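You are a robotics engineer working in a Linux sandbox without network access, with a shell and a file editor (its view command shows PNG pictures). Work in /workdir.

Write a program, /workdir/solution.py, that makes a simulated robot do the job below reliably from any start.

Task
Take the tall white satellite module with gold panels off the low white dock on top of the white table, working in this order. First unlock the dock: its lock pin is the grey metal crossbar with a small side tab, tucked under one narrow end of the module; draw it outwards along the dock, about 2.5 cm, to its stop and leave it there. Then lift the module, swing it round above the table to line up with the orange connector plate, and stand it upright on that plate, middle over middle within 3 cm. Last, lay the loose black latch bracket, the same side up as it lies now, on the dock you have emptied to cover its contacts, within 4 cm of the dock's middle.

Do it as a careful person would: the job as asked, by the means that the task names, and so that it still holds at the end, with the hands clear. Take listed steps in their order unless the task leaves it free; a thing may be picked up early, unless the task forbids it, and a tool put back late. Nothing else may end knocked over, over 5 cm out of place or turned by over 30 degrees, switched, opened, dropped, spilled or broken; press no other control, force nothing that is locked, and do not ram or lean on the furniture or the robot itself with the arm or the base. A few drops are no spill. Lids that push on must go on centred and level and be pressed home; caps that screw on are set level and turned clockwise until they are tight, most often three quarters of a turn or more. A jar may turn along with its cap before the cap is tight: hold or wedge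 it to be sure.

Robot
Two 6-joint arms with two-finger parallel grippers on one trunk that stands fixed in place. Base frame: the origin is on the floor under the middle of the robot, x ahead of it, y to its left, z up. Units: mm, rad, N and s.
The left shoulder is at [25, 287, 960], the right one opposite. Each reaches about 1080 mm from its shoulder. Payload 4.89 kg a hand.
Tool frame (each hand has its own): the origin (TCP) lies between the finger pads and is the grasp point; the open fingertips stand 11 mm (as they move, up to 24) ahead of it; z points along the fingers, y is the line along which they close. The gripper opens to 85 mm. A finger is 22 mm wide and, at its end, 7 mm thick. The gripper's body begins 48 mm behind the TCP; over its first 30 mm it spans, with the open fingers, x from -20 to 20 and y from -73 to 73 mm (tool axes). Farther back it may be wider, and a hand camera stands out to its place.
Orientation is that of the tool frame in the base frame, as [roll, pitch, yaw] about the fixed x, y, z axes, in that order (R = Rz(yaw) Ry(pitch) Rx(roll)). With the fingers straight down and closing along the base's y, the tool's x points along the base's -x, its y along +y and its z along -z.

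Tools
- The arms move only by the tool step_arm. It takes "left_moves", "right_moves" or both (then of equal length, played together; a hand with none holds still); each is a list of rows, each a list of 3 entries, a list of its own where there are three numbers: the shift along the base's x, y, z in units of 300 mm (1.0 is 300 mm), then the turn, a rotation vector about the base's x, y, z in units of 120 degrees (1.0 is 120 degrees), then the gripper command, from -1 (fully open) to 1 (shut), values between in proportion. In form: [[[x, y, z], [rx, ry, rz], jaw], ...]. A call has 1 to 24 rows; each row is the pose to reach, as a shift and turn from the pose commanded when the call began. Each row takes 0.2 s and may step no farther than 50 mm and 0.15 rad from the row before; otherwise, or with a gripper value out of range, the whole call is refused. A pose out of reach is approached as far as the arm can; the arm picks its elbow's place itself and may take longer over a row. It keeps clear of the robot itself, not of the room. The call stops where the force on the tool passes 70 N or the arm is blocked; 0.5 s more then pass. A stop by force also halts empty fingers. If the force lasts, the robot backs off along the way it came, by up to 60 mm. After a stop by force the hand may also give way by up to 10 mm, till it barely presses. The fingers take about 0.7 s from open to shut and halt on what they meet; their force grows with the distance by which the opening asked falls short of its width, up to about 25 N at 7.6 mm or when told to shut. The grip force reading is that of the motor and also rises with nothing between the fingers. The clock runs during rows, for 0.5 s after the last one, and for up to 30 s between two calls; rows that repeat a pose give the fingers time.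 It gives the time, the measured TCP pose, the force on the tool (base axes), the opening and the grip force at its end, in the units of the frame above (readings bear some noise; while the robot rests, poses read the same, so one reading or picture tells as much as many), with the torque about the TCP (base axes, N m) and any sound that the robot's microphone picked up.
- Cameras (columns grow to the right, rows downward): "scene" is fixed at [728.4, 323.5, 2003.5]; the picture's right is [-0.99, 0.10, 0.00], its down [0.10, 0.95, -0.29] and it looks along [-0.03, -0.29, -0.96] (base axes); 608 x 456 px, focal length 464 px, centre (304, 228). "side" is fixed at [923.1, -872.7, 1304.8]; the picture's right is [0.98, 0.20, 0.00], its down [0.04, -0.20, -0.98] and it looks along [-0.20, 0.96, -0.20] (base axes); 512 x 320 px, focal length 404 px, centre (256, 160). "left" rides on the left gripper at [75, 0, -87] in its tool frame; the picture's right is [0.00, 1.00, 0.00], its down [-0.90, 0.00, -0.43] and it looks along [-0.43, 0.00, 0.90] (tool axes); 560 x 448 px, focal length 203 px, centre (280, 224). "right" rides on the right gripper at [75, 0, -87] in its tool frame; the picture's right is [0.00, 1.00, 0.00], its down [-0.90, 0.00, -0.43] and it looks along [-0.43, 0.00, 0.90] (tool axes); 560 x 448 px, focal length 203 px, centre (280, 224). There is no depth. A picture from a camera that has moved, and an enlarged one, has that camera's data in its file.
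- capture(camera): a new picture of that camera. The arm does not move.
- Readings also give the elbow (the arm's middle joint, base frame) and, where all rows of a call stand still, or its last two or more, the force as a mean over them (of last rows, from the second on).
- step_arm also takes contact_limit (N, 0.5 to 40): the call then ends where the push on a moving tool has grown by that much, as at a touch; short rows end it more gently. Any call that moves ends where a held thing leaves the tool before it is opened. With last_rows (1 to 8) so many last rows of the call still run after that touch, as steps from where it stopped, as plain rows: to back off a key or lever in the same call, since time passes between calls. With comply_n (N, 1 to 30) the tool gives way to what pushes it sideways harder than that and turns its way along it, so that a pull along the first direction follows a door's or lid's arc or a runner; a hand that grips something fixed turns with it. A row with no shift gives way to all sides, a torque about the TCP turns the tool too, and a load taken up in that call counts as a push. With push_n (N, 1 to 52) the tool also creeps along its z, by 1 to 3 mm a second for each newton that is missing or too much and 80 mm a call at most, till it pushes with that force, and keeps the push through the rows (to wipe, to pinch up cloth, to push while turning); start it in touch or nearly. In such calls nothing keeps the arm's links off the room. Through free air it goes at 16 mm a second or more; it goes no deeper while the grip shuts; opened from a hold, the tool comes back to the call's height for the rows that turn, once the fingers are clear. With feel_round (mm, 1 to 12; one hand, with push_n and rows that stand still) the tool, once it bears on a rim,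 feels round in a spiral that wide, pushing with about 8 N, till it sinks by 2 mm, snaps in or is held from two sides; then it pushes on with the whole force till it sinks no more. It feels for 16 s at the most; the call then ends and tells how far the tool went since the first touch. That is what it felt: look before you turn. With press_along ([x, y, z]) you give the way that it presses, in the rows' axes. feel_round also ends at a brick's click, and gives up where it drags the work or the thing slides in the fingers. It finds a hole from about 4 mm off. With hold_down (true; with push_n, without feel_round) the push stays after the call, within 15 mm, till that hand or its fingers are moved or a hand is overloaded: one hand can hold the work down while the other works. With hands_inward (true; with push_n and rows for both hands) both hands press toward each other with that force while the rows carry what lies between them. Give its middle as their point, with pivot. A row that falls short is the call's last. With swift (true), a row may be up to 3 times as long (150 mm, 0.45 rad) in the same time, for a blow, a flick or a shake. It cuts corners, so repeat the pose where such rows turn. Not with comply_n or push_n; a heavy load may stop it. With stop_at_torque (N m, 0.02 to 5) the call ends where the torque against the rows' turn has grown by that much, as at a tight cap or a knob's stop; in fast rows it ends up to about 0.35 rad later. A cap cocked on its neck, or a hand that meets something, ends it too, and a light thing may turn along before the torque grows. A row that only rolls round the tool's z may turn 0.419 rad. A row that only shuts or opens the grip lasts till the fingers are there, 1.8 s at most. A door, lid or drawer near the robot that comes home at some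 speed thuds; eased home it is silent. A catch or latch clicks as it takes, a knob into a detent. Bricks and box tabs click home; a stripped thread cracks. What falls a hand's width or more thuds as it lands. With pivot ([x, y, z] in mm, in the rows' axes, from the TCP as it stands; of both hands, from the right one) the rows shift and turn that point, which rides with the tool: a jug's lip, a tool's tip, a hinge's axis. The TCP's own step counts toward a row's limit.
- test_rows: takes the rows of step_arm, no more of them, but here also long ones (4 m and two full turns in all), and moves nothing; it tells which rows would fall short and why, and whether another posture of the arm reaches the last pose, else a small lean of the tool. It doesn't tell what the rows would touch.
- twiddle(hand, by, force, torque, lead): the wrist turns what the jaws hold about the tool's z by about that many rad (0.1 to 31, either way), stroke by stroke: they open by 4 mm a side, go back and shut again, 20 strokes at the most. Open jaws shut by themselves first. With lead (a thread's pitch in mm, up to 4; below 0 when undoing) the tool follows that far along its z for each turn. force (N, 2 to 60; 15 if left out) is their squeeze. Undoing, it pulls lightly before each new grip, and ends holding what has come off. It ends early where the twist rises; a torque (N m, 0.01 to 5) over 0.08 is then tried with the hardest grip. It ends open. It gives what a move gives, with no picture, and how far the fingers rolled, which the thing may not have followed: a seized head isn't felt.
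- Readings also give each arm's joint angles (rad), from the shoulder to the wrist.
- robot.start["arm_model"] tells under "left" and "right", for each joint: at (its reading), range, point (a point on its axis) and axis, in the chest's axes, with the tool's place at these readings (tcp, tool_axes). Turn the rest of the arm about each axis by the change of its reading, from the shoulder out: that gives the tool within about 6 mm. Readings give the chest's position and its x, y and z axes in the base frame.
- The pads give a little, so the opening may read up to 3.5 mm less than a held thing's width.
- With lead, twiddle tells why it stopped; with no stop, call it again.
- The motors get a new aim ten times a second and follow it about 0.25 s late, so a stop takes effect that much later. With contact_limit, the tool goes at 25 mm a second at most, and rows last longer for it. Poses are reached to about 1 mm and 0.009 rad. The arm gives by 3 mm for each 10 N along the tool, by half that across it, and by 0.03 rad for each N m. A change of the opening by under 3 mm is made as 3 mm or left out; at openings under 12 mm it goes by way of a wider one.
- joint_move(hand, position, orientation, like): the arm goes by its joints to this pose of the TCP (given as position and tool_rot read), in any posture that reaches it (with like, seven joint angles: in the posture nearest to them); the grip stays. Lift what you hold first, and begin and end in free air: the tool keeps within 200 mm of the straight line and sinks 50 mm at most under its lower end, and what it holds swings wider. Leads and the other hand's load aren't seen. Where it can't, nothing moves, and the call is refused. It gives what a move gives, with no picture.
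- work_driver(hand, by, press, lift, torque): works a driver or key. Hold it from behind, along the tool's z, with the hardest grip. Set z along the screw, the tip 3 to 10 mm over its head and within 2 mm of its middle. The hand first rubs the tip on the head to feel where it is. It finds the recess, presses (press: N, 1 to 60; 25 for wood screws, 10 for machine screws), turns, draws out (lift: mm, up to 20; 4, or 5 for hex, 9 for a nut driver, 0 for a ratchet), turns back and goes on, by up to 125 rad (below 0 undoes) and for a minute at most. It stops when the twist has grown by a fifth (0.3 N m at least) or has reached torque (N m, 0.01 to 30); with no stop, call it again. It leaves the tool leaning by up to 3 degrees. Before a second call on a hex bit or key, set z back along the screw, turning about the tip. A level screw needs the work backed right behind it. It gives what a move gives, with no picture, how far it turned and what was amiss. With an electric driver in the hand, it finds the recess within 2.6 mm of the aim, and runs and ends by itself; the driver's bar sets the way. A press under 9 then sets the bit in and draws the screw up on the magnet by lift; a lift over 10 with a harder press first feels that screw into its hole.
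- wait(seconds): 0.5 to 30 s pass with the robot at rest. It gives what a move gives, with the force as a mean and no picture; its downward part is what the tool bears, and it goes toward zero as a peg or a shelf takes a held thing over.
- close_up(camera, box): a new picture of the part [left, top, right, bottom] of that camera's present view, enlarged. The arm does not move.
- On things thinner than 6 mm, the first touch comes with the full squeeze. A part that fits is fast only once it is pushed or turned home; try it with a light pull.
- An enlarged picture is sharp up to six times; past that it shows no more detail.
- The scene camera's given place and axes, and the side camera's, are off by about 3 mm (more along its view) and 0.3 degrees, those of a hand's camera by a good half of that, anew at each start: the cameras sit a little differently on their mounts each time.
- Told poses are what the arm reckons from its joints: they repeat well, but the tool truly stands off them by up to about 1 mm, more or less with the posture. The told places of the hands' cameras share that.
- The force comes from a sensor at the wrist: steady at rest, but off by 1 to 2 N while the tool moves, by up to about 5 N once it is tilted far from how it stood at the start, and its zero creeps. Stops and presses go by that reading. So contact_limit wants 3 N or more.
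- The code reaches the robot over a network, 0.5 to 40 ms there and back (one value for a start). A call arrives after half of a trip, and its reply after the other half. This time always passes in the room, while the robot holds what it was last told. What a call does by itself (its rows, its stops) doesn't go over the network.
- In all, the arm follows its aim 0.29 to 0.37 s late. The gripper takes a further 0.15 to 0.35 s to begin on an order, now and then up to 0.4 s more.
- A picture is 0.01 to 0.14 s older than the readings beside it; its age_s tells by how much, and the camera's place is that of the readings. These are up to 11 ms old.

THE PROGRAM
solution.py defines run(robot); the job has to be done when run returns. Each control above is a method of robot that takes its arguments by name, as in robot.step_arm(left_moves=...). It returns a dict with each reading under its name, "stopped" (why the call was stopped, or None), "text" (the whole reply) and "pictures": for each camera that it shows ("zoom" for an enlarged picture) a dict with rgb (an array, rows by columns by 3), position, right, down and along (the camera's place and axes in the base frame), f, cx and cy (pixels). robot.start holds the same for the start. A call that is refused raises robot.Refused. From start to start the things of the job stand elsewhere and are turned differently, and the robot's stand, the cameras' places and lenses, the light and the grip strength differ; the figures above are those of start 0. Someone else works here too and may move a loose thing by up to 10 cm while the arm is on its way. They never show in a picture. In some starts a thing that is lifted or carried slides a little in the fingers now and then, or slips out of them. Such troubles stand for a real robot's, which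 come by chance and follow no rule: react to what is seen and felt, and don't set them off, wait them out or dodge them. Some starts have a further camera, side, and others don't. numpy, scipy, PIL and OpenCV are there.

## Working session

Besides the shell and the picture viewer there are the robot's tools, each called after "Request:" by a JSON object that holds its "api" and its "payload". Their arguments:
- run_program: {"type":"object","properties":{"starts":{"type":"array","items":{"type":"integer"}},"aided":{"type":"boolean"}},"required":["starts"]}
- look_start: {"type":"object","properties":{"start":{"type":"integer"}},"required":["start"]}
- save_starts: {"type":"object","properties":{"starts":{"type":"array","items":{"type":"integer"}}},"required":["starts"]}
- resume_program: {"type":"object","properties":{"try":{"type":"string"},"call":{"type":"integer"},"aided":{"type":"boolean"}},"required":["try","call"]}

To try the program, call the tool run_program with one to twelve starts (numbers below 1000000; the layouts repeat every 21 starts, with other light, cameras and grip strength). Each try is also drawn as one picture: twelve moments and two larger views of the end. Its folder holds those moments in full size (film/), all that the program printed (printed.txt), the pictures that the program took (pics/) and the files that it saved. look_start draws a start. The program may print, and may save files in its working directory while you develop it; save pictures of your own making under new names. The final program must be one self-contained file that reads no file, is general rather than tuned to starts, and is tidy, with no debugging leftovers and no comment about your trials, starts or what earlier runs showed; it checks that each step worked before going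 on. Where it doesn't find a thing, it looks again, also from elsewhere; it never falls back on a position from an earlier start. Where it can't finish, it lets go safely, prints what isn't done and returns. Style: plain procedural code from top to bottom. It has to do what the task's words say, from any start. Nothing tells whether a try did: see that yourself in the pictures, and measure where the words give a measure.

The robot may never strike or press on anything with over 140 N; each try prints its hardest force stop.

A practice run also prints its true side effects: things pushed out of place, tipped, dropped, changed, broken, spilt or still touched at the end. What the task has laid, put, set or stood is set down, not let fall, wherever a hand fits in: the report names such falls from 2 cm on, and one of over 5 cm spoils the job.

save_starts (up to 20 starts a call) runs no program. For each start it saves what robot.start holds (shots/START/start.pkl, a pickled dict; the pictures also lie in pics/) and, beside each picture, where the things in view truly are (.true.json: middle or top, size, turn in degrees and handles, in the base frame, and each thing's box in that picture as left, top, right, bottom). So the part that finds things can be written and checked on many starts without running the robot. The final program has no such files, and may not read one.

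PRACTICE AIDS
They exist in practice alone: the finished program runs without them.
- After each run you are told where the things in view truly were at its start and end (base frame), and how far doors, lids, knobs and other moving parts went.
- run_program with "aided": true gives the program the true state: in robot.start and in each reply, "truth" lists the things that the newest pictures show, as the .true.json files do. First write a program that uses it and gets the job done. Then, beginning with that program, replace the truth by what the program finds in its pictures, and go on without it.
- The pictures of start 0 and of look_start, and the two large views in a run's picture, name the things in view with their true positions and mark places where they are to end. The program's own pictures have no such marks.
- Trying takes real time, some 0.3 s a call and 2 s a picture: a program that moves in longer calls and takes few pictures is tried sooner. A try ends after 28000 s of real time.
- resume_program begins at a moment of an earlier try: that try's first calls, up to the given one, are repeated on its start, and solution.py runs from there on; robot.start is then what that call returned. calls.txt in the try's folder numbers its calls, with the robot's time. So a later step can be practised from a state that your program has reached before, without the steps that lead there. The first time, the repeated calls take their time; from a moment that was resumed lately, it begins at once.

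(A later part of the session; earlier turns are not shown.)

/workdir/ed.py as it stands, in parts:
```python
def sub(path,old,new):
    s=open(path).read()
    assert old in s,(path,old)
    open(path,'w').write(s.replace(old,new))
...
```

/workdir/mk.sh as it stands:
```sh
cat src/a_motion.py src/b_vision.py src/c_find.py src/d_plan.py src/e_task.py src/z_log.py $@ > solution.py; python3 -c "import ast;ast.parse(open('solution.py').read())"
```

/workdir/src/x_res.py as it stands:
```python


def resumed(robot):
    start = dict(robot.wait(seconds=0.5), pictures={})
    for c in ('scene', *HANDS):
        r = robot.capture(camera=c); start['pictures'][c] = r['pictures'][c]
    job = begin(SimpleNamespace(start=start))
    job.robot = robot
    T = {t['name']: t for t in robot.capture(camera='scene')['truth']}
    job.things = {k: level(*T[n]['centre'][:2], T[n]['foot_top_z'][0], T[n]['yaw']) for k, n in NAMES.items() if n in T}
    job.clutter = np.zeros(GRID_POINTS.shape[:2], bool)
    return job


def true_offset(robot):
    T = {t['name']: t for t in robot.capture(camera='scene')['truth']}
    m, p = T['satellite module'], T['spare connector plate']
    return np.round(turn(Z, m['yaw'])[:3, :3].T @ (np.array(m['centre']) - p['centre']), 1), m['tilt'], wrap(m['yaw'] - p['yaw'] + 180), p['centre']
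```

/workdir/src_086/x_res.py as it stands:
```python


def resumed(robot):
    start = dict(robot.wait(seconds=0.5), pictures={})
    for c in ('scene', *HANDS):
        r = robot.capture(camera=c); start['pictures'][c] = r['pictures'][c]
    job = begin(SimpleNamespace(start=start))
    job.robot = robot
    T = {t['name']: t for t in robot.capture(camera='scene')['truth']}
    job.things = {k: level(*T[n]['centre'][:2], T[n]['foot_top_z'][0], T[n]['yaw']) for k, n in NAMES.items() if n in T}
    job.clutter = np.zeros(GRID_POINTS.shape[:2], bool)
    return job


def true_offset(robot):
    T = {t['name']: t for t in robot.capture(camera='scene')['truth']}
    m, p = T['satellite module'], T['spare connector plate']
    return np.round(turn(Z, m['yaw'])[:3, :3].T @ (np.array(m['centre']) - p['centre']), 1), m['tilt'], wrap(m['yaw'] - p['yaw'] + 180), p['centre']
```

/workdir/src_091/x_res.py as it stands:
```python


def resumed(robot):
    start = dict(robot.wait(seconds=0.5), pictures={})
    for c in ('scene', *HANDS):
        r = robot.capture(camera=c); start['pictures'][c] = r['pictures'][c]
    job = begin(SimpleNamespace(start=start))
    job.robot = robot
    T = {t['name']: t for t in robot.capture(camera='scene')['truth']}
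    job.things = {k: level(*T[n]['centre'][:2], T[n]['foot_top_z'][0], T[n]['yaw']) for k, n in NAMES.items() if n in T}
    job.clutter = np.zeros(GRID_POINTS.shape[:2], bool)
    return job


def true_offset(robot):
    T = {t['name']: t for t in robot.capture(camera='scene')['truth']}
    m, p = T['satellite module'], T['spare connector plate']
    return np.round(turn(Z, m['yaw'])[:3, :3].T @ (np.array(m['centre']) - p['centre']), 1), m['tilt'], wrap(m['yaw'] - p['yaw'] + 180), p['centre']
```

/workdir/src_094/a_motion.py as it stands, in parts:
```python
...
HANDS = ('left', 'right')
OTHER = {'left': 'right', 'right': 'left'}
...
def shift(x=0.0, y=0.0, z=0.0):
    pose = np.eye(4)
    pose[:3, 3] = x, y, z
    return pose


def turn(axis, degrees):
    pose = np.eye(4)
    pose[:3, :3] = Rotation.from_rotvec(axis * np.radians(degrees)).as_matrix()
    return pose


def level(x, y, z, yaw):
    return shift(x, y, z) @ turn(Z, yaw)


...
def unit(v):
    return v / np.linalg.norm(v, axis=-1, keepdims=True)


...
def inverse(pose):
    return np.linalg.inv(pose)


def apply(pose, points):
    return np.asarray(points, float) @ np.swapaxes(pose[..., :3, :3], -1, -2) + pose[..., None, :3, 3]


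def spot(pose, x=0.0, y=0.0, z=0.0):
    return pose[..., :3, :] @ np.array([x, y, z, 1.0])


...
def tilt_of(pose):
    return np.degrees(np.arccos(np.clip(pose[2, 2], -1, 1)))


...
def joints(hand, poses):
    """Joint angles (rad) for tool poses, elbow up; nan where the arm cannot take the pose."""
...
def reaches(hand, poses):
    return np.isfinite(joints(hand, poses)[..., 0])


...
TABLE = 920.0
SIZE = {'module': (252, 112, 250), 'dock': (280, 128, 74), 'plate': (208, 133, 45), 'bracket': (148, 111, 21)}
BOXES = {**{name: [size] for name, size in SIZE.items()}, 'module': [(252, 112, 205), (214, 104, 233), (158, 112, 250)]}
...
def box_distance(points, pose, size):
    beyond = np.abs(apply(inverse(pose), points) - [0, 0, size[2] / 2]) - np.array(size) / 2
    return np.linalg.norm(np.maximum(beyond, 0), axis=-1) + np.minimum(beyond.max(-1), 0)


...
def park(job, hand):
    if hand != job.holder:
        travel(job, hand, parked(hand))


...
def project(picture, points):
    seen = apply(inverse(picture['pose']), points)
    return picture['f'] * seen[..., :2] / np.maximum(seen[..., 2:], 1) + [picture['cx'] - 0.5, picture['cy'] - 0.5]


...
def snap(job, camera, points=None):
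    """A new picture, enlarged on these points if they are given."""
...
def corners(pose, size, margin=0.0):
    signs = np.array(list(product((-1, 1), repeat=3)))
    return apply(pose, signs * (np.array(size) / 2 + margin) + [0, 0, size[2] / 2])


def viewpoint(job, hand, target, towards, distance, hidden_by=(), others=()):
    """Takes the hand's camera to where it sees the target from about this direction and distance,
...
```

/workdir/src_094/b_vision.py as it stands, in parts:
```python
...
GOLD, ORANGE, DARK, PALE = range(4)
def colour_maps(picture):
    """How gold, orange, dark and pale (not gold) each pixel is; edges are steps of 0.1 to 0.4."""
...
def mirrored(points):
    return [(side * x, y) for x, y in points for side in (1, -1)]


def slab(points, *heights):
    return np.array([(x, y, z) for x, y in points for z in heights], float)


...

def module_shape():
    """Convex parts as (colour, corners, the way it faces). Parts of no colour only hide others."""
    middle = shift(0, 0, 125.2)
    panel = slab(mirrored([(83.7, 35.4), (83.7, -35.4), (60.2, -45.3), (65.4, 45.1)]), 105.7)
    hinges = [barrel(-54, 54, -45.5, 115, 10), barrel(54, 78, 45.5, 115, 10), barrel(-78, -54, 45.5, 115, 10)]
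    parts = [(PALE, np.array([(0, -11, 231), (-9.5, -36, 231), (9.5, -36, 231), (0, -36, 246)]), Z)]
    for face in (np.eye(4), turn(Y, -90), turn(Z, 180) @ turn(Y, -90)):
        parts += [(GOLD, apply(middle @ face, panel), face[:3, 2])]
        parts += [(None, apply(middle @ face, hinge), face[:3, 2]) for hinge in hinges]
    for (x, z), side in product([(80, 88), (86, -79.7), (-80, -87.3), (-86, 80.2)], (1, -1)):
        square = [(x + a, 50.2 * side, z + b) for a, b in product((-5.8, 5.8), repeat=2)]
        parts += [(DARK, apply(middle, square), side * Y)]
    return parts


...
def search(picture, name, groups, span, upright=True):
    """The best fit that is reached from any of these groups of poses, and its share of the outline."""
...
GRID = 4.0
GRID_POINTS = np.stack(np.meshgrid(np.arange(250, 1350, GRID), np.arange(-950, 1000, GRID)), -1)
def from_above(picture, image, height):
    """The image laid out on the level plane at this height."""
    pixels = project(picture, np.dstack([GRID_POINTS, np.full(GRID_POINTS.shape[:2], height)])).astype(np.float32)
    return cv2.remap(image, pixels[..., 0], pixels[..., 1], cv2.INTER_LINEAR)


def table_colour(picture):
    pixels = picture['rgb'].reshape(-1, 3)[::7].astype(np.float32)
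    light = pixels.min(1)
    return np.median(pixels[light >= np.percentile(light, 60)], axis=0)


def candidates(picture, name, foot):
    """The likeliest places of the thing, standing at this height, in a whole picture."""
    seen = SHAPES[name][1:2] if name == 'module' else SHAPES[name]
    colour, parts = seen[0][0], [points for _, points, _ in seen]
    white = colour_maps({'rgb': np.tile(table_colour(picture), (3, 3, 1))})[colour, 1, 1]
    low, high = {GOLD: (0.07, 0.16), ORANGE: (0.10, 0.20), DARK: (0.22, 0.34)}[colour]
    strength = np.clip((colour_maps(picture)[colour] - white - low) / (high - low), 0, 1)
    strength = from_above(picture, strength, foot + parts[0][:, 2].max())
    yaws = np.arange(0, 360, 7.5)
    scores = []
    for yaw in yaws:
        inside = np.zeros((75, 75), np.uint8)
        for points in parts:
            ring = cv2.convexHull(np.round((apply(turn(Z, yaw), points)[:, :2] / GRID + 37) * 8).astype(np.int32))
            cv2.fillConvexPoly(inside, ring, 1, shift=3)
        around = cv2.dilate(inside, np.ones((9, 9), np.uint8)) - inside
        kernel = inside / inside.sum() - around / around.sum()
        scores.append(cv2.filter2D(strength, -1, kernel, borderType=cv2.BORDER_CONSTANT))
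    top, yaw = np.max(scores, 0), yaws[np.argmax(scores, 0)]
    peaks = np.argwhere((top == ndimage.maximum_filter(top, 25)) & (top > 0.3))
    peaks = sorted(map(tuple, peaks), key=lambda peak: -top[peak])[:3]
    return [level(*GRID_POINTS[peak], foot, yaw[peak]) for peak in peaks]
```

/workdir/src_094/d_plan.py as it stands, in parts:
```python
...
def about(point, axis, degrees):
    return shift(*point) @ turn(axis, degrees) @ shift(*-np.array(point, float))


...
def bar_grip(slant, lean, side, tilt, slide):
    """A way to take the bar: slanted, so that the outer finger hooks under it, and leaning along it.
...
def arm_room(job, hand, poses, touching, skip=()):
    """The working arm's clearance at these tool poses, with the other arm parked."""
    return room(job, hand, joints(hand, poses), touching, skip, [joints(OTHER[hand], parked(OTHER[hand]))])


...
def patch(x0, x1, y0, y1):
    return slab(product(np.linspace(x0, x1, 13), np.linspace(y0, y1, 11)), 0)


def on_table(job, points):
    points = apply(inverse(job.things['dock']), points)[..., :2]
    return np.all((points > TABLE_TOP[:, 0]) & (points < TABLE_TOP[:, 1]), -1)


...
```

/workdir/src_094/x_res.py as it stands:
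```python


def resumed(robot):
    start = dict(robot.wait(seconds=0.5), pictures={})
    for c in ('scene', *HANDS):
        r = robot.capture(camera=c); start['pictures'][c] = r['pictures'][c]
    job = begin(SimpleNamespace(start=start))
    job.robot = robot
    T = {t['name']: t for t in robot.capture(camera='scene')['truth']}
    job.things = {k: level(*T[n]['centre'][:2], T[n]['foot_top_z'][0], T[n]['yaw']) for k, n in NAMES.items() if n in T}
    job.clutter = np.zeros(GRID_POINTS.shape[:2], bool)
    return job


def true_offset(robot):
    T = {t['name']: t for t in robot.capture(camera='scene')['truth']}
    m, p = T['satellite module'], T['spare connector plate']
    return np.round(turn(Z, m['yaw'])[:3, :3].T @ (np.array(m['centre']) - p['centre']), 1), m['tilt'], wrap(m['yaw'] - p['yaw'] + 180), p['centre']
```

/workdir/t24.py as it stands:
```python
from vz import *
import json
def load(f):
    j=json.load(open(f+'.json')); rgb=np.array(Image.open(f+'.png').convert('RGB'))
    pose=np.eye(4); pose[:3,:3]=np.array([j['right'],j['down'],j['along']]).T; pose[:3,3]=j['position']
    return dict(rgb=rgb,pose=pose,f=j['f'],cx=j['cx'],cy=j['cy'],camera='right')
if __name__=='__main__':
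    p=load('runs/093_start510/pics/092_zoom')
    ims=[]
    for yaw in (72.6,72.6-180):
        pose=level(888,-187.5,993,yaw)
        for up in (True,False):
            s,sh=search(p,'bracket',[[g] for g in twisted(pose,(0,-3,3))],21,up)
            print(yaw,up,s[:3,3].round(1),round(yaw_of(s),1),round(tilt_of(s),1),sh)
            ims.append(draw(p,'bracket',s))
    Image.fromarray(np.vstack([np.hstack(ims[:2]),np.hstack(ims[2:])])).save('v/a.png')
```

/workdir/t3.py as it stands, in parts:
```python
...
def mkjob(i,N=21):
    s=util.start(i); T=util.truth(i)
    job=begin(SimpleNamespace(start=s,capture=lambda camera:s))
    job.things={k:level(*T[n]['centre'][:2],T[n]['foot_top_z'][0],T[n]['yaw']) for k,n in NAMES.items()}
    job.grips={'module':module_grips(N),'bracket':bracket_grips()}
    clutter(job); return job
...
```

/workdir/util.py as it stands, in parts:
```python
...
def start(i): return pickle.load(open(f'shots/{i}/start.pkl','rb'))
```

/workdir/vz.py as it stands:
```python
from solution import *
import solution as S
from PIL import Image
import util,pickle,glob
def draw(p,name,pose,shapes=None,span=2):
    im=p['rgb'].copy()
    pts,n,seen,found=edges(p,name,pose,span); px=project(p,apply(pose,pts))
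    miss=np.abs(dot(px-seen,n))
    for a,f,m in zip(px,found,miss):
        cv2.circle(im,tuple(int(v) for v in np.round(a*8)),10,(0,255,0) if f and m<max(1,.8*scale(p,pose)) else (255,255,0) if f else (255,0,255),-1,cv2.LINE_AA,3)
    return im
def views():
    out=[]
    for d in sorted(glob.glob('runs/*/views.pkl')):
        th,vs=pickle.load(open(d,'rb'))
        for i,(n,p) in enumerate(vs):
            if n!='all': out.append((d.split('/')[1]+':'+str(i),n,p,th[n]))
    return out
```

```bash
cd /workdir; cat > fs.py <<'E'
import glob,re,numpy as np
num=r'(-?[\d.]+)'
P=re.compile(r'\['+' '.join([num]*3)+' yaw '+num+' sw '+num+' nod '+num+r'\]')
n=0
for d in sorted(glob.glob('runs/0[5-9]*_start*')):
    try: L=open(d+'/log.txt').read().split('\n')
    except: continue
    if not any('tab' in l for l in L): continue
    n+=1
    dock=None; plate=None; kind=None
    for i,l in enumerate(L):
        m=P.search(l)
        if dock is None and 'inspect module' in l: dock=np.array(m.groups(),float)
        if 'sighting plate' in l: plate=np.array(m.groups(),float)
        if 'bar shut' in l: kind='M'
        if 'waist shut' in l: kind='B'
        if ' release ' in l and 'op 0.0' in l and kind=='M' and m:
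            p=np.array(m.groups(),float)
            def rel(q):
                a=np.radians(q[3]); v=p[:2]-q[:2]
                return f"({v[0]*np.cos(a)+v[1]*np.sin(a):5.0f},{-v[0]*np.sin(a)+v[1]*np.cos(a):5.0f},yaw{(p[3]-q[3]+180)%360-180:5.0f})"
            nxt=next((k for k in L[i:] if 'sighting module' in k),''); mm=P.search(nxt)
            q=np.array(mm.groups(),float) if mm else p*0
            stop=any('STOPPED' in k for k in L)
            print(d[5:],'dock',rel(dock),'plate',rel(plate),f"h{p[2]-920:4.0f}",'-> moved %3.0f z%4.0f'%(np.hypot(*(q-p)[:2]),q[2]-920),nxt[-4:],'STOP'*stop)
print(n)
E
python3 fs.py
```

```text
092_start435 dock (   -2,  -15,yaw    0) plate ( -292, -458,yaw -148) h  91 -> moved  12 z  44 0.93 
092_start477 dock ( -131,  -73,yaw  -10) plate ( -203, -333,yaw -157) h  97 -> moved 205 z   0 0.82 STOP
092_start483 dock ( -102, -179,yaw   -0) plate (  277,  -18,yaw  -17) h  67 -> moved  26 z   0 0.98 
092_start498 dock (  -13,  -87,yaw   -0) plate ( -316, -387,yaw -148) h  95 -> moved  72 z   0 0.44 STOP
092_start500 dock ( -280, -208,yaw   60) plate (  146, -155,yaw   -3) h  35 -> moved  17 z   0 0.96 
093_start505 dock (   -1,    6,yaw    0) plate (  590,  -32,yaw  -29) h  94 -> moved  20 z  44 0.92 
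093_start508 dock (   91, -163,yaw   -0) plate (  221, -449,yaw  -75) h  86 -> moved 237 z   0 0.86 STOP
093_start508 dock ( -368, -239,yaw -110) plate (   26,  -26,yaw  175) h  70 -> moved 432 z-172 0.88 STOP
135
```

```bash
cd /workdir; ls runs/094_start527/pics | grep png | tr '\n' ' '; echo; ls runs/094_start516/pics | grep png | tr '\n' ' '; echo; ls -d runs/*start493 runs/*start502; ls runs/091_start502/pics | grep png | tr '\n' ' '
```

```text
000_left.png 000_right.png 000_scene.png 000_side.png 004_scene.png 005_zoom.png 006_zoom.png 007_zoom.png 008_scene.png 009_zoom.png 010_scene.png 011_zoom.png 012_zoom.png 013_zoom.png 014_scene.png 016_zoom.png 032_zoom.png 034_scene.png 035_zoom.png 052_scene.png 053_zoom.png 054_zoom.png 055_zoom.png 058_right.png 059_zoom.png 063_left.png 064_zoom.png 068_zoom.png 071_scene.png 072_zoom.png 073_zoom.png 074_zoom.png 077_right.png 078_zoom.png 082_left.png 083_zoom.png 088_zoom.png 091_zoom.png 095_right.png 096_zoom.png 100_left.png 101_zoom.png 102_zoom.png 103_zoom.png 
000_left.png 000_right.png 000_scene.png 000_side.png 004_scene.png 005_zoom.png 006_zoom.png 007_zoom.png 008_scene.png 009_zoom.png 010_scene.png 011_zoom.png 012_zoom.png 013_zoom.png 014_scene.png 016_zoom.png 032_zoom.png 034_scene.png 035_zoom.png 051_scene.png 052_zoom.png 053_zoom.png 054_zoom.png 057_right.png 058_zoom.png 062_left.png 063_zoom.png 068_zoom.png 072_scene.png 073_zoom.png 074_zoom.png 075_zoom.png 078_right.png 079_zoom.png 080_zoom.png 084_left.png 085_zoom.png 090_zoom.png 092_zoom.png 096_right.png 097_zoom.png 101_left.png 102_zoom.png 103_zoom.png 104_zoom.png 
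runs/088_start493
runs/089_start493
runs/090_start493
runs/091_start502
runs/092_start493
runs/092_start502
000_left.png 000_right.png 000_scene.png 000_side.png 004_scene.png 005_zoom.png 006_zoom.png 007_zoom.png 008_scene.png 009_zoom.png 010_scene.png 011_zoom.png 012_zoom.png 013_zoom.png 014_scene.png 016_zoom.png 032_zoom.png 034_scene.png 035_zoom.png 056_scene.png 057_zoom.png 058_zoom.png 059_zoom.png 062_right.png 063_zoom.png 064_zoom.png 065_zoom.png 069_left.png 070_zoom.png 071_zoom.png 072_zoom.png 077_zoom.png 080_scene.png 081_zoom.png 082_zoom.png 083_zoom.png 086_right.png 087_zoom.png 088_zoom.png 089_zoom.png 093_left.png 094_zoom.png 095_zoom.png 096_zoom.png 101_zoom.png 104_zoom.png 108_right.png 109_zoom.png 113_left.png 114_zoom.png 115_zoom.png 
```

```bash
cd /workdir; cat > sheet.py <<'E'
import sys
from PIL import Image
def sheet(files,out='v/a.png',w=500,h=400,n=3):
    W=Image.new('RGB',(w*n,h*((len(files)+n-1)//n)))
    for i,f in enumerate(files):
        im=Image.open(f).convert('RGB') if isinstance(f,str) else Image.fromarray(f)
        k=min(w/im.width,h/im.height); W.paste(im.resize((int(im.width*k),int(im.height*k))),((i%n)*w,(i//n)*h))
    W.save(out)
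if __name__=='__main__': sheet(['runs/%s/pics/%s.png'%tuple(a.split(':')) for a in sys.argv[1:]])
E
python3 sheet.py 094_start527:052_scene 094_start527:058_right 094_start527:063_left 094_start516:051_scene 094_start516:062_left 091_start502:056_scene
```

```text
(no output)
```

View /workdir/v/a.png

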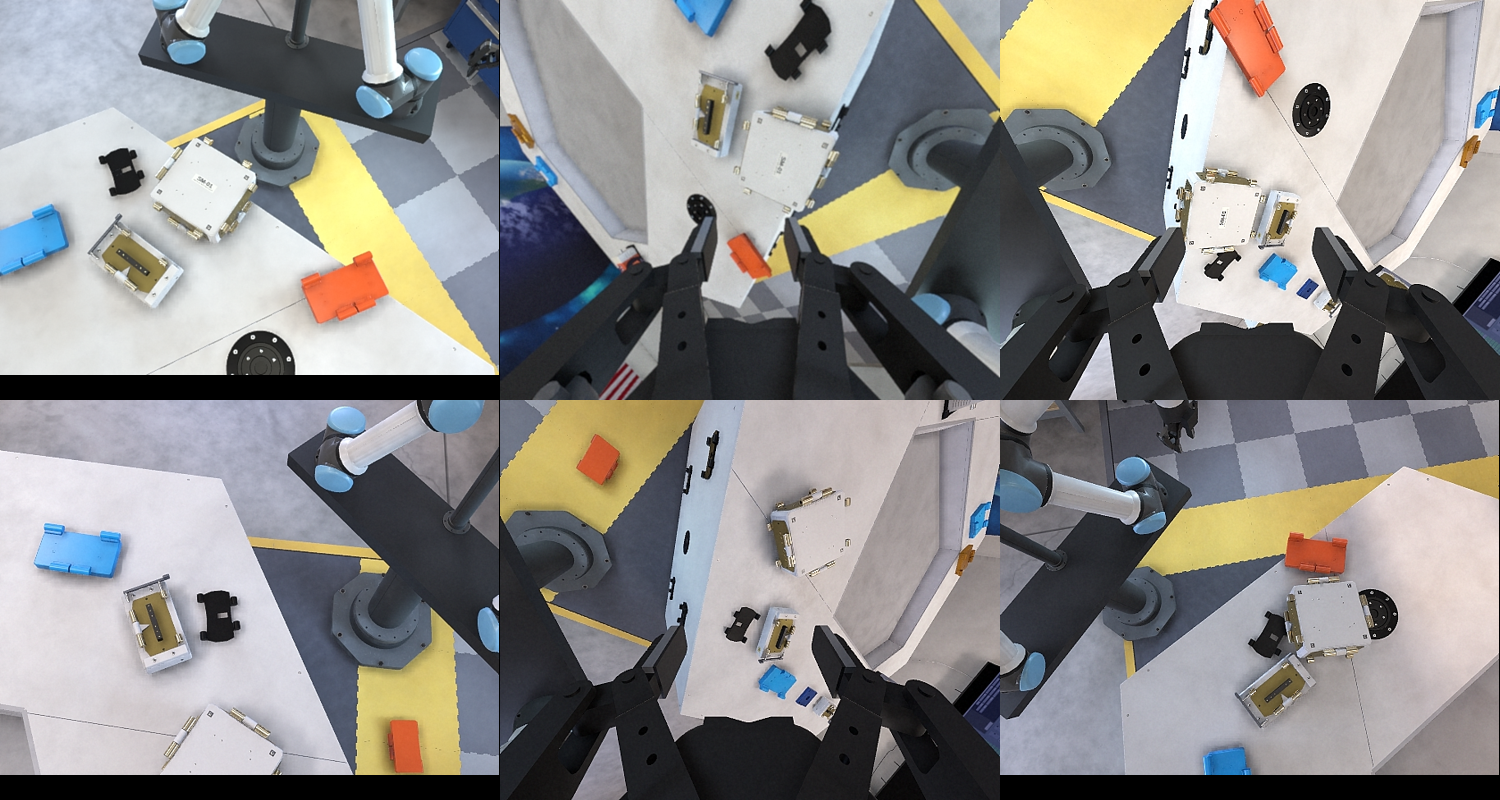

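```bash
cd /workdir; cat t21.py; cat util.py | head -40; nproc; ls shots | head -50 | tr '\n' ' '
```

```text
from t3 import *
def prof(job,name,way,grip):
    poses=way@inverse(grip.carried)
    steps=np.maximum(np.linalg.norm(np.diff(poses[:,:3,3],axis=0),axis=1),[320*np.linalg.norm(gap(a,b)[1]) for a,b in zip(poses,poses[1:])])
    
    ground = look_up(relief(job, name), apply(poses[1:], patch(-85, 85, -55, 55))).reshape(-1, 13, 11).max(1)
    lop=np.abs(ground[:, :5].max(1) - ground[:, 6:].max(1)) > 25
    off=~on_table(job, apply(poses[1:], patch(-45, 45, -35, 35))).all(1)
    return steps.sum(),steps@lop,steps@off,poses
def one3(i):
    job=mkjob(i,float(sys.argv[1])); out=[]; W=[]
    for leg in range(3):
        start=job.things['module']
        hand,grip,way,end,goal=plan(job,'module',[(job.things['plate']@p,c) for p,c in SEATS])
        way=carry_way(job,'module',hand,grip,start,end)[1]
        L,lop,off,poses=prof(job,'module',way,grip); W.append(poses)
        out.append(f"{hand[0]}{grip.label} c{job.note[0]:.0f} n{len(job.note[1])} g{goal} L{L:.0f} lop{lop:.0f} off{off:.0f}")
        job.things['module']=end
        if goal is not None: break
    im=np.full((400,400,3),255,np.uint8); D=inverse(job.things['dock'])
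    def px(p): q=apply(D,p); return np.round(np.c_[250+q[:,0]*0.3,150-q[:,1]*0.3]).astype(np.int32)
    g=GRID_POINTS[job.clutter]; 
    for p in px(np.c_[g,0*g[:,0]]):
        if 0<=p[0]<400 and 0<=p[1]<400: im[p[1],p[0]]=(210,210,210)
    cv2.polylines(im,[px(apply(job.things['dock'],[[-650,-320,0],[360,-320,0],[360,100,0],[-650,100,0]]))],True,(0,0,0))
    for n in ('dock','plate','bracket'): cv2.polylines(im,[cv2.convexHull(px(corners(job.things[n],SIZE[n])))],True,(255,100,0),2)
    for k,poses in enumerate(W):
        for p in poses[::4]: cv2.polylines(im,[px(apply(p,[[-85,-55,0],[85,-55,0],[85,55,0],[-85,55,0]]))],True,[(0,0,255),(0,150,0),(200,0,200)][k])
    cv2.putText(im,str(i),(5,20),0,0.6,(0,0,0))
    return f"{i} "+' | '.join(out),im[60:320]
if __name__=='__main__':
    from multiprocessing import Pool
    R=Pool().map(one3,range(21))
    for l,_ in R: print(l)
    ims=[im for _,im in R]+[R[0][1]*0]*3
    for k in range(len(ims)): cv2.putText(ims[k],str(k),(5,20),0,0.6,(0,0,0))
    Image.fromarray(np.vstack([np.hstack(ims[k:k+4]) for k in range(0,24,4)])).save('v/ways.png')
import json,pickle,numpy as np,cv2,glob
from PIL import Image,ImageDraw
def loadpic(f):
    f=f.replace('.png','').replace('.json','')
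    j=json.load(open(f+'.json')); p={k:(np.array(v,float) if isinstance(v,list) else v) for k,v in j.items()}
    p['rgb']=np.array(Image.open(f+'.png').convert('RGB')); return p
def proj(p,P):
    d=np.asarray(P,float)-p['position']; z=d@p['along']
    return np.stack([p['cx']+p['f']*(d@p['right'])/z,p['cy']+p['f']*(d@p['down'])/z],-1)
def frame(c,yaw):
    a=np.radians(yaw); R=np.array([[np.cos(a),-np.sin(a),0],[np.sin(a),np.cos(a),0],[0,0,1]])
    return R,np.array([c[0],c[1],0.])
def ortho(p,R,t,axis,val,ra,rb,s=3,grid=10):
    # plane local axis=val; horizontal coordinate a, vertical b (up)
    a=np.arange(ra[0],ra[1],1/s); b=np.arange(rb[1],rb[0],-1/s)
    A,B=np.meshgrid(a,b); V=np.full_like(A,val)
    L=np.stack({2:[A,B,V],1:[A,V,B],0:[V,A,B]}[axis],-1)
    uv=(proj(p,L@R.T+t)-0.5).astype(np.float32)
    im=cv2.remap(p['rgb'],uv[...,0],uv[...,1],cv2.INTER_CUBIC)
    I=Image.fromarray(im); D=ImageDraw.Draw(I,'RGBA')
    if grid:
      for x in range(int(np.ceil(ra[0]/grid))*grid,int(ra[1]),grid):
        D.line([((x-ra[0])*s,0),((x-ra[0])*s,I.height)],fill=(255,0,0,110 if x%50==0 else 35))
        if x%20==0: D.text(((x-ra[0])*s+1,0),str(x),fill=(255,0,0))
      for y in range(int(np.ceil(rb[0]/grid))*grid,int(rb[1]),grid):
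        D.line([(0,(rb[1]-y)*s),(I.width,(rb[1]-y)*s)],fill=(255,0,0,110 if y%50==0 else 35))
        if y%20==0: D.text((0,(rb[1]-y)*s),str(y),fill=(255,0,0))
    return I
def mont(ims,cols,out):
    ims=[Image.fromarray(i) if isinstance(i,np.ndarray) else i for i in ims]
    w=max(i.width for i in ims);h=max(i.height for i in ims)
    M=Image.new('RGB',(w*cols,h*((len(ims)+cols-1)//cols)))
    for k,i in enumerate(ims): M.paste(i,(w*(k%cols),h*(k//cols)))
    M.save(out)
def truth(i):
    T={}
    for f in glob.glob(f'shots/{i}/pics/*.true.json'):
        for t in json.load(open(f))['things']: T[t['name']]=t
    return T
def start(i): return pickle.load(open(f'shots/{i}/start.pkl','rb'))
2
0 1 10 100 101 102 103 104 105 106 107 108 109 11 110 111 112 113 114 115 116 117 118 119 12 13 14 15 16 17 18 19 2 20 3 4 5 6 7 8 9 
```

```bash
cd /workdir; grep -n "def mkjob" -A22 t3.py; cat > src/x_lie.py <<'E'


def run(robot):
    job = resumed(robot)
    r = robot.capture(camera='scene')
    t = [t for t in r['truth'] if t['name'] == 'satellite module'][0]
    print(t)
    c = np.array(t['centre'])
    job.things['module'] = level(c[0], c[1], TABLE, t['yaw'])
    BOXES['module'] = [(300, 300, 130)]
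    snap(job, 'scene', corners(shift(*c), (330, 330, 60)))
    for hand, d in (('right', (-0.2, 0, 1)), ('right', (-1, 0.3, 0.7)), ('right', (-0.3, -1, 0.8)), ('left', (0.3, 1, 0.8)), ('left', (1, -0.3, 1.5))):
        park(job, OTHER[hand])
        if viewpoint(job, hand, c, np.array(d, float), 400):
            snap(job, hand, corners(shift(*c - 55 * Z), (300, 300, 110)))
E
sh mk.sh src/x_res.py src/x_lie.py
```

```text
4:def mkjob(i,N=21):
5-    s=util.start(i); T=util.truth(i)
6-    job=begin(SimpleNamespace(start=s,capture=lambda camera:s))
7-    job.things={k:level(*T[n]['centre'][:2],T[n]['foot_top_z'][0],T[n]['yaw']) for k,n in NAMES.items()}
8-    job.grips={'module':module_grips(N),'bracket':bracket_grips()}
9-    clutter(job); return job
10-def sim(job):
11-    line=[]; ok=True
12-    for name,ref,G in (('module','plate',SEATS),('bracket','dock',BEDS)):
13-        for leg in range(3):
14-            try: hand,grip,way,end,goal=plan(job,name,[(job.things[ref]@p,c) for p,c in G])
15-            except Trouble as e: line.append('NO '+name); return line,False
16-            rel=inverse(job.things['dock'])@end
17-            line.append(f"{name[0]}:{hand[0]}{grip.label} c{job.note[0]:.0f} ->"+(f"goal{wrap(yaw_of(G[goal][0])):.0f}" if goal is not None else f"({rel[0,3]:.0f},{rel[1,3]:.0f},{yaw_of(rel):.0f})"))
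18-            job.things[name]=end
19-            if goal is not None: break
20-    return line,True
21-def one(a):
22-    t=time.time(); line,ok=sim(mkjob(*a)); return f"{a[0]} {' | '.join(line)} {time.time()-t:.0f}s"
23-if __name__=='__main__':
24-    from multiprocessing import Pool
25-    for N in map(float,sys.argv[1:] or [21]):
26-        print('N',N)
```

Request:
{"api": "resume_program", "payload": {"try": "094_start527", "call": 41, "aided": true}}

```text
start 527: the program ran to its end; ended at 118 s after 20 calls; force stops 0; side effects: module tipped; module was dropped, not set down; satellite module was let fall 12 cm into its place; picture: runs/095_start527/film.png
truly, at the start (base frame, mm): corner dock lock pin middle [859.0, -246.0, 985.0], slid to 26.0 (shut 0.0, open 26.0); satellite module middle [892.0, -189.0, 1100.0], turned -107.0 degrees; spare connector plate middle [779.0, 361.0, 942.0], turned -50.0 degrees; small latch bracket middle [634.0, -242.0, 930.0], turned -178.0 degrees; corner dock middle [892.0, -189.0, 956.0], turned -107.0 degrees
truly, at the end (base frame, mm): corner dock lock pin middle [852.0, -271.0, 985.0], slid to -0.0 (shut 0.0, open 26.0); satellite module middle [646.0, -81.0, 975.0], turned -105.0 degrees; spare connector plate middle [779.0, 361.0, 942.0], turned -50.0 degrees; small latch bracket middle [649.0, -349.0, 930.0], turned -138.0 degrees; corner dock middle [892.0, -189.0, 956.0], turned -107.0 degrees; corner dock contact block middle [892.0, -189.0, 984.0], slid to -0.0 (shut 0.0, open 3.0)
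truly, parts that move: corner dock lock pin slides from 0 (shut) to 26 (open) mm: 26 at the start, -0 to 26 on the way, -0 at the end; corner dock contact block slides from 0 (shut) to 3 (open) mm: -0 at the start, -0 to -0 on the way, -0 at the end
{'name': 'satellite module', 'centre': [646.0, -81.0, 975.0], 'size': [250.0, 110.0, 250.0], 'yaw': -105.0, 'tilt': 90, 'foot_top_z': [920.0, 1030.0]}
```

```bash
cd /workdir; python3 sheet.py $(ls runs/095_start527/pics | grep zoom.png | sed 's/.png//; s/^/095_start527:/'); ls runs/095_start527/pics | grep zoom.png
```

```text
060_zoom.png
062_zoom.png
065_zoom.png
067_zoom.png
071_zoom.png
076_zoom.png
```

View /workdir/v/a.png

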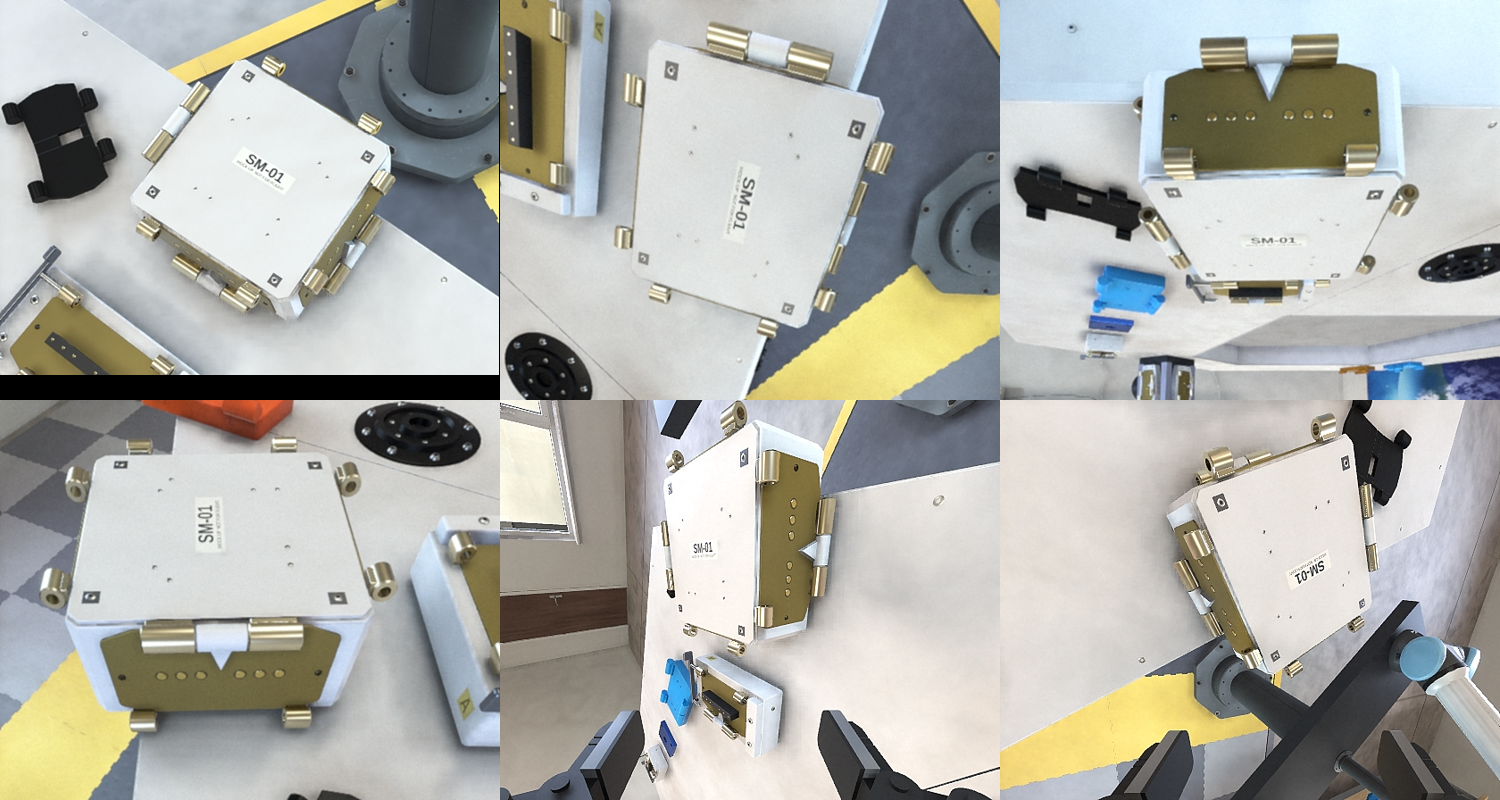

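```bash
cd /workdir; sh mk.sh; cat > t25.py <<'E'
from t3 import *
MID=np.array([0,0,125.2])
HULL=np.vstack([apply(shift(*MID)@turn(Y,k*90),slab(product((-78,78),(-55,55)),125.2)) for k in range(4)]+[slab(product((-103,103),(-50,50)),22,228)])
def roll(start,slide,n=10):
    up=start[:3,2]; axis=unit(np.cross(up,Z)); ahead=np.cross(Z,axis); total=tilt_of(start)
    poses=[start]
    for k in range(1,n):
        pts=apply(poses[-1],HULL); half=apply(about(np.zeros(3),axis,total/(n-1)/2),pts)
        pivot=pts[half[:,2].argmin()]
        p=about(pivot,axis,total/(n-1))@poses[-1]
        poses.append(shift(0,0,TABLE-apply(p,HULL)[:,2].min())@p)
    return np.array([shift(*ahead*slide*min(k/5,1))@p for k,p in enumerate(poses)])
def grips():
    G=[]
    for (nm,fr),slant,lean,side in product([('L',np.eye(4)),('a',level(66,0,0,180)),('b',level(-66,0,0,180))],(20,25,30,35,40),range(-60,61,10),(1,-1)):
        G.append((nm,slant,lean,side,fr@bar_grip(slant,lean,side,0,0).pose))
    return G
G=grips(); GP=np.array([g[-1] for g in G])
def options(job,P):
    out=[]
    for slide in range(0,241,30):
        R=roll(P,slide); Q=R[-1]
        if not on_table(job,apply(Q,slab(mirrored([(60,-50),(60,50)]),0))).all(): continue
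        if any(box_distance(apply(Q,patch(-125,125,-60,60)),job.things[o],SIZE[o]).min()<5 for o in ('dock','plate','bracket')): continue
        out.append(('free',slide))
        T=R[None]@GP[:,None]
        T=np.concatenate([T[:,:1]@shift(0,0,-45),T,T[:,-1:]@shift(0,0,-45)],1)
        for hand in HANDS:
            ok=np.flatnonzero(reaches(hand,T).all(1)&(T[:,1,2,3]>TABLE+50))
            if not len(ok): continue
            q=joints(hand,T[ok]); ok=ok[np.abs(np.diff(q,axis=1)).max((1,2))<0.7]
            if not len(ok): continue
            r=arm_room(job,hand,T[ok],['module'],['module']).min(1)
            for k in ok[r>0]: out.append((hand[0],slide,*G[k][:4]))
    return out
def sample(job,rng,kind):
    D=job.things['dock']
    for _ in range(3000):
        if kind=='dockflat':
            base=D@level(rng.uniform(-120,80),-rng.uniform(195,270),0,rng.normal(0,15)); rot=turn(X,90)
        else:
            u=rng.uniform(0.3,0.9); c=(1-u)*D[:3,3]+u*job.things['plate'][:3,3]+np.r_[rng.normal(0,90,2),0]
            base=level(*c,rng.uniform(0,360)); rot=turn(X,rng.choice([90,-90])) if kind=='flat' else turn(Y,rng.choice([90,-90]))
        P=base@rot@shift(*-MID); P=shift(0,0,TABLE-apply(P,HULL)[:,2].min())@P
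        pts=apply(P,HULL); ext=(-115,115,-115,115) if kind!='side' else (-115,115,-55,55)
        if not on_table(job,apply(base,patch(-20,20,-20,20))).all(): continue
        if all(box_distance(apply(base,patch(*ext)),job.things[o],SIZE[o]).min()>0 for o in ('dock','plate')): return P
def one(i):
    job=mkjob(i,30); rng=np.random.default_rng(i); res=[]; b0=job.things['bracket']
    for kind in ('dockflat','flat','side'):
        for k in range(4):
            P=sample(job,rng,kind)
            if P is None: continue
            job.things['bracket']=b0 if box_distance(apply(b0,patch(-70,70,-50,50)),P,SIZE['module']).min()>0 else level(0,2000,0,0)
            job.things['module']=P; o=options(job,P)
            f=[x for x in o if x[0]=='free']; g=[x for x in o if x[0]!='free']
            res.append((kind,len(f)>0,len(g),min([x[1] for x in g],default=-1),min([abs(x[4]) for x in g],default=-1)))
    return res
if __name__=='__main__':
    from multiprocessing import Pool
    R=sum(Pool().map(one,range(21)),[])
    for kind in ('dockflat','flat','side'):
        r=[x for x in R if x[0]==kind]
        print(kind,len(r),'free',sum(x[1] for x in r),'feasible',sum(x[2]>0 for x in r),'slides',sorted(x[3] for x in r if x[2]),'leans',sorted(x[4] for x in r if x[2]))
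E
time OMP_NUM_THREADS=1 python3 t25.py
```

```text
dockflat 84 free 83 feasible 83 slides [60, 60, 60, 60, 60, 60, 60, 60, 60, 60, 90, 90, 90, 90, 90, 90, 90, 90, 90, 90, 90, 90, 90, 90, 90, 90, 90, 90, 90, 90, 90, 90, 90, 90, 90, 90, 90, 90, 120, 120, 120, 120, 120, 120, 120, 120, 120, 120, 120, 120, 120, 120, 120, 120, 120, 120, 120, 120, 120, 120, 120, 120, 120, 120, 120, 120, 120, 120, 120, 120, 150, 150, 150, 150, 150, 150, 150, 150, 150, 150, 150, 150, 210] leans [0, 0, 0, 0, 0, 0, 0, 0, 0, 0, 0, 0, 0, 0, 0, 0, 0, 0, 0, 0, 0, 0, 0, 0, 0, 0, 0, 0, 0, 10, 10, 10, 10, 10, 10, 10, 10, 10, 10, 10, 10, 10, 10, 10, 20, 20, 20, 20, 20, 20, 20, 20, 20, 20, 20, 30, 30, 30, 30, 30, 30, 30, 30, 30, 30, 30, 30, 30, 30, 40, 40, 40, 40, 40, 40, 40, 40, 40, 40, 40, 40, 50, 50]
flat 84 free 71 feasible 45 slides [0, 0, 0, 30, 30, 60, 60, 60, 90, 90, 90, 90, 90, 90, 90, 90, 90, 120, 120, 120, 120, 120, 120, 120, 150, 150, 150, 150, 150, 150, 150, 150, 150, 150, 180, 180, 180, 180, 180, 180, 210, 210, 240, 240, 240] leans [0, 0, 0, 0, 0, 0, 0, 0, 10, 10, 10, 10, 10, 10, 10, 10, 10, 10, 20, 20, 20, 20, 20, 20, 20, 20, 20, 20, 20, 30, 30, 30, 30, 40, 40, 40, 40, 40, 40, 50, 50, 50, 60, 60, 60]
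side 84 free 65 feasible 43 slides [0, 0, 0, 0, 0, 0, 0, 0, 0, 30, 60, 60, 60, 60, 60, 60, 90, 90, 90, 120, 120, 120, 150, 150, 150, 150, 150, 150, 180, 180, 180, 180, 180, 210, 210, 210, 240, 240, 240, 240, 240, 240, 240] leans [0, 0, 0, 0, 0, 0, 0, 0, 0, 0, 0, 0, 0, 0, 0, 10, 10, 10, 10, 10, 10, 10, 10, 10, 10, 10, 10, 10, 20, 20, 20, 20, 20, 20, 20, 20, 20, 20, 20, 30, 40, 60, 60]
real	0m17.354s
user	0m29.825s
sys	0m0.454s
```

```bash
cd /workdir; cat ed.py; cat > /tmp/e.py <<'E'
import sys; sys.path.insert(0,'/workdir')
from ed import *
sub(B,'''def module_shape():
    """Convex parts as (colour, corners, the way it faces). Parts of no colour only hide others."""
    middle = shift(0, 0, 125.2)
''','''# The module is a square box between two white walls. Each of its four faces has a gold panel, a long hinge bar
# along one wall and two short barrels along the other. The faces' frames, from its middle: top, ends, foot.
MIDDLE = shift(0, 0, 125.2)
FACES = MIDDLE @ [np.eye(4), turn(Y, -90), turn(Z, 180) @ turn(Y, -90), turn(Y, 180)]
MARKERS = [(80, 88), (86, -79.7), (-80, -87.3), (-86, 80.2)]


def module_shape():
    """Convex parts as (colour, corners, the way it faces). Parts of no colour only hide others."""
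''')
sub(B,'''    for face in (np.eye(4), turn(Y, -90), turn(Z, 180) @ turn(Y, -90)):
        parts += [(GOLD, apply(middle @ face, panel), face[:3, 2])]
        parts += [(None, apply(middle @ face, hinge), face[:3, 2]) for hinge in hinges]
    for (x, z), side in product([(80, 88), (86, -79.7), (-80, -87.3), (-86, 80.2)], (1, -1)):
''','''    for face in FACES:
        parts += [(GOLD, apply(face, panel), face[:3, 2])]
        parts += [(None, apply(face, hinge), face[:3, 2]) for hinge in hinges]
    for (x, z), side in product(MARKERS, (1, -1)):
''')
sub(B,"apply(middle, square)","apply(MIDDLE, square)")
sub(B,'''def candidates(picture, name, foot):''','''def strength(picture, colour):
    """How plainly each pixel has this colour, from 0 to 1."""
    white = colour_maps({'rgb': np.tile(table_colour(picture), (3, 3, 1))})[colour, 1, 1]
    low, high = {GOLD: (0.07, 0.16), ORANGE: (0.10, 0.20), DARK: (0.22, 0.34)}[colour]
    return np.clip((colour_maps(picture)[colour] - white - low) / (high - low), 0, 1)


def peaks(scores, yaws, least, height):
    """Level poses at the best few places of these score maps, one map for each yaw."""
    top, yaw = np.max(scores, 0), yaws[np.argmax(scores, 0)]
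    cells = np.argwhere((top == ndimage.maximum_filter(top, 25)) & (top > least))
    cells = sorted(map(tuple, cells), key=lambda cell: -top[cell])[:3]
    return [level(*GRID_POINTS[cell], height, yaw[cell]) for cell in cells]


def candidates(picture, name, foot):''')
sub(B,'''    white = colour_maps({'rgb': np.tile(table_colour(picture), (3, 3, 1))})[colour, 1, 1]
    low, high = {GOLD: (0.07, 0.16), ORANGE: (0.10, 0.20), DARK: (0.22, 0.34)}[colour]
    strength = np.clip((colour_maps(picture)[colour] - white - low) / (high - low), 0, 1)
    strength = from_above(picture, strength, foot + parts[0][:, 2].max())
''','''    coloured = from_above(picture, strength(picture, colour), foot + parts[0][:, 2].max())
''')
sub(B,'''        scores.append(cv2.filter2D(strength, -1, kernel, borderType=cv2.BORDER_CONSTANT))
    top, yaw = np.max(scores, 0), yaws[np.argmax(scores, 0)]
    peaks = np.argwhere((top == ndimage.maximum_filter(top, 25)) & (top > 0.3))
    peaks = sorted(map(tuple, peaks), key=lambda peak: -top[peak])[:3]
    return [level(*GRID_POINTS[peak], foot, yaw[peak]) for peak in peaks]
''','''        scores.append(cv2.filter2D(coloured, -1, kernel, borderType=cv2.BORDER_CONSTANT))
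    return peaks(scores, yaws, 0.3, foot)


def toppled_candidates(picture):
    """The likeliest poses of the module if it lies on one wall: four small dark markers round a plain square."""
    dark = from_above(picture, colour_maps(picture)[DARK], TABLE + 110)
    spots = ndimage.white_tophat(dark, 6)
    marked, busy = cv2.GaussianBlur(ndimage.maximum_filter(spots, 3), (0, 0), 1), ndimage.uniform_filter(spots, 28)
    yaws = np.arange(0, 90, 2)
    squares = [np.round(apply(turn(Z, yaw), slab(product((-83.5, 83.5), repeat=2), 0)) / GRID) for yaw in yaws]
    scores = [np.min([np.roll(marked, (-y, -x), (0, 1)) for x, y, _ in square.astype(int)], 0) for square in squares]
    return [pose @ turn(X, 90) @ inverse(MIDDLE) for pose in peaks(scores - 3 * busy, yaws, 0.02, TABLE + 55)]
''')
E
python3 /tmp/e.py; sh mk.sh; cat > t26.py <<'E'
from t24 import *
import sheet,time
files=['094_start527:052_scene','094_start527:058_right','094_start527:063_left','094_start516:062_left','094_start516:057_right','091_start502:056_scene','091_start502:062_right','091_start502:069_left']
files+=[ '088_start493:'+f.split('/')[-1][:-4] for f in sorted(glob.glob('runs/088_start493/pics/*_scene.png'))[-1:]+sorted(glob.glob('runs/088_start493/pics/*_right.png'))[1:2]+sorted(glob.glob('runs/088_start493/pics/*_left.png'))[1:2]]
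files+=['094_start517:000_scene']
if __name__=='__main__':
  ims=[]
  for f in files:
    p=load('runs/%s/pics/%s'%tuple(f.split(':'))); t=time.time()
    C=toppled_candidates(p); im=p['rgb'].copy()
    print(f,[(spot(c@MIDDLE).round()[:2].tolist()) for c in C],round(time.time()-t,2))
    for c,col in zip(C,[(255,0,0),(0,200,0),(0,0,255)]):
        q=project(p,apply(c@MIDDLE,[(x,55,z) for x,z in MARKERS])); cv2.polylines(im,[q.astype(np.int32)],True,col,1)
    ims.append(im)
  sheet.sheet(ims,n=4,w=400,h=320)
E
python3 t26.py
```

```text
def sub(path,old,new):
    s=open(path).read()
    assert old in s,(path,old)
    open(path,'w').write(s.replace(old,new))
def cut(path,a,b,new):
    s=open(path).read(); i=s.index(a); j=s.index(b,i) if b else len(s)
    open(path,'w').write(s[:i]+new+s[j:])
A,B,C,D,E=['src/'+n+'.py' for n in ('a_motion','b_vision','c_find','d_plan','e_task')]
094_start527:052_scene [[654.0, -70.0], [754.0, -198.0], [822.0, -202.0]] 0.2
094_start527:058_right [[634.0, -206.0], [646.0, -82.0], [462.0, -26.0]] 0.11
094_start527:063_left [[650.0, -78.0], [738.0, -142.0], [326.0, -850.0]] 0.1
094_start516:062_left [[274.0, -482.0], [1346.0, -362.0], [978.0, 134.0]] 0.1
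094_start516:057_right [[930.0, 86.0], [994.0, 130.0], [470.0, -122.0]] 0.1
091_start502:056_scene [[902.0, 378.0]] 0.1
091_start502:062_right [[1338.0, 378.0], [794.0, 258.0], [610.0, 226.0]] 0.1
091_start502:069_left [[634.0, 262.0], [442.0, -298.0], [410.0, -82.0]] 0.1
088_start493:076_scene [[650.0, 26.0], [942.0, 126.0]] 0.11
088_start493:063_right [[650.0, 22.0], [870.0, 258.0], [878.0, 86.0]] 0.1
088_start493:069_left [[290.0, -482.0], [646.0, 26.0], [1346.0, -358.0]] 0.1
094_start517:000_scene [[842.0, -514.0]] 0.1
```

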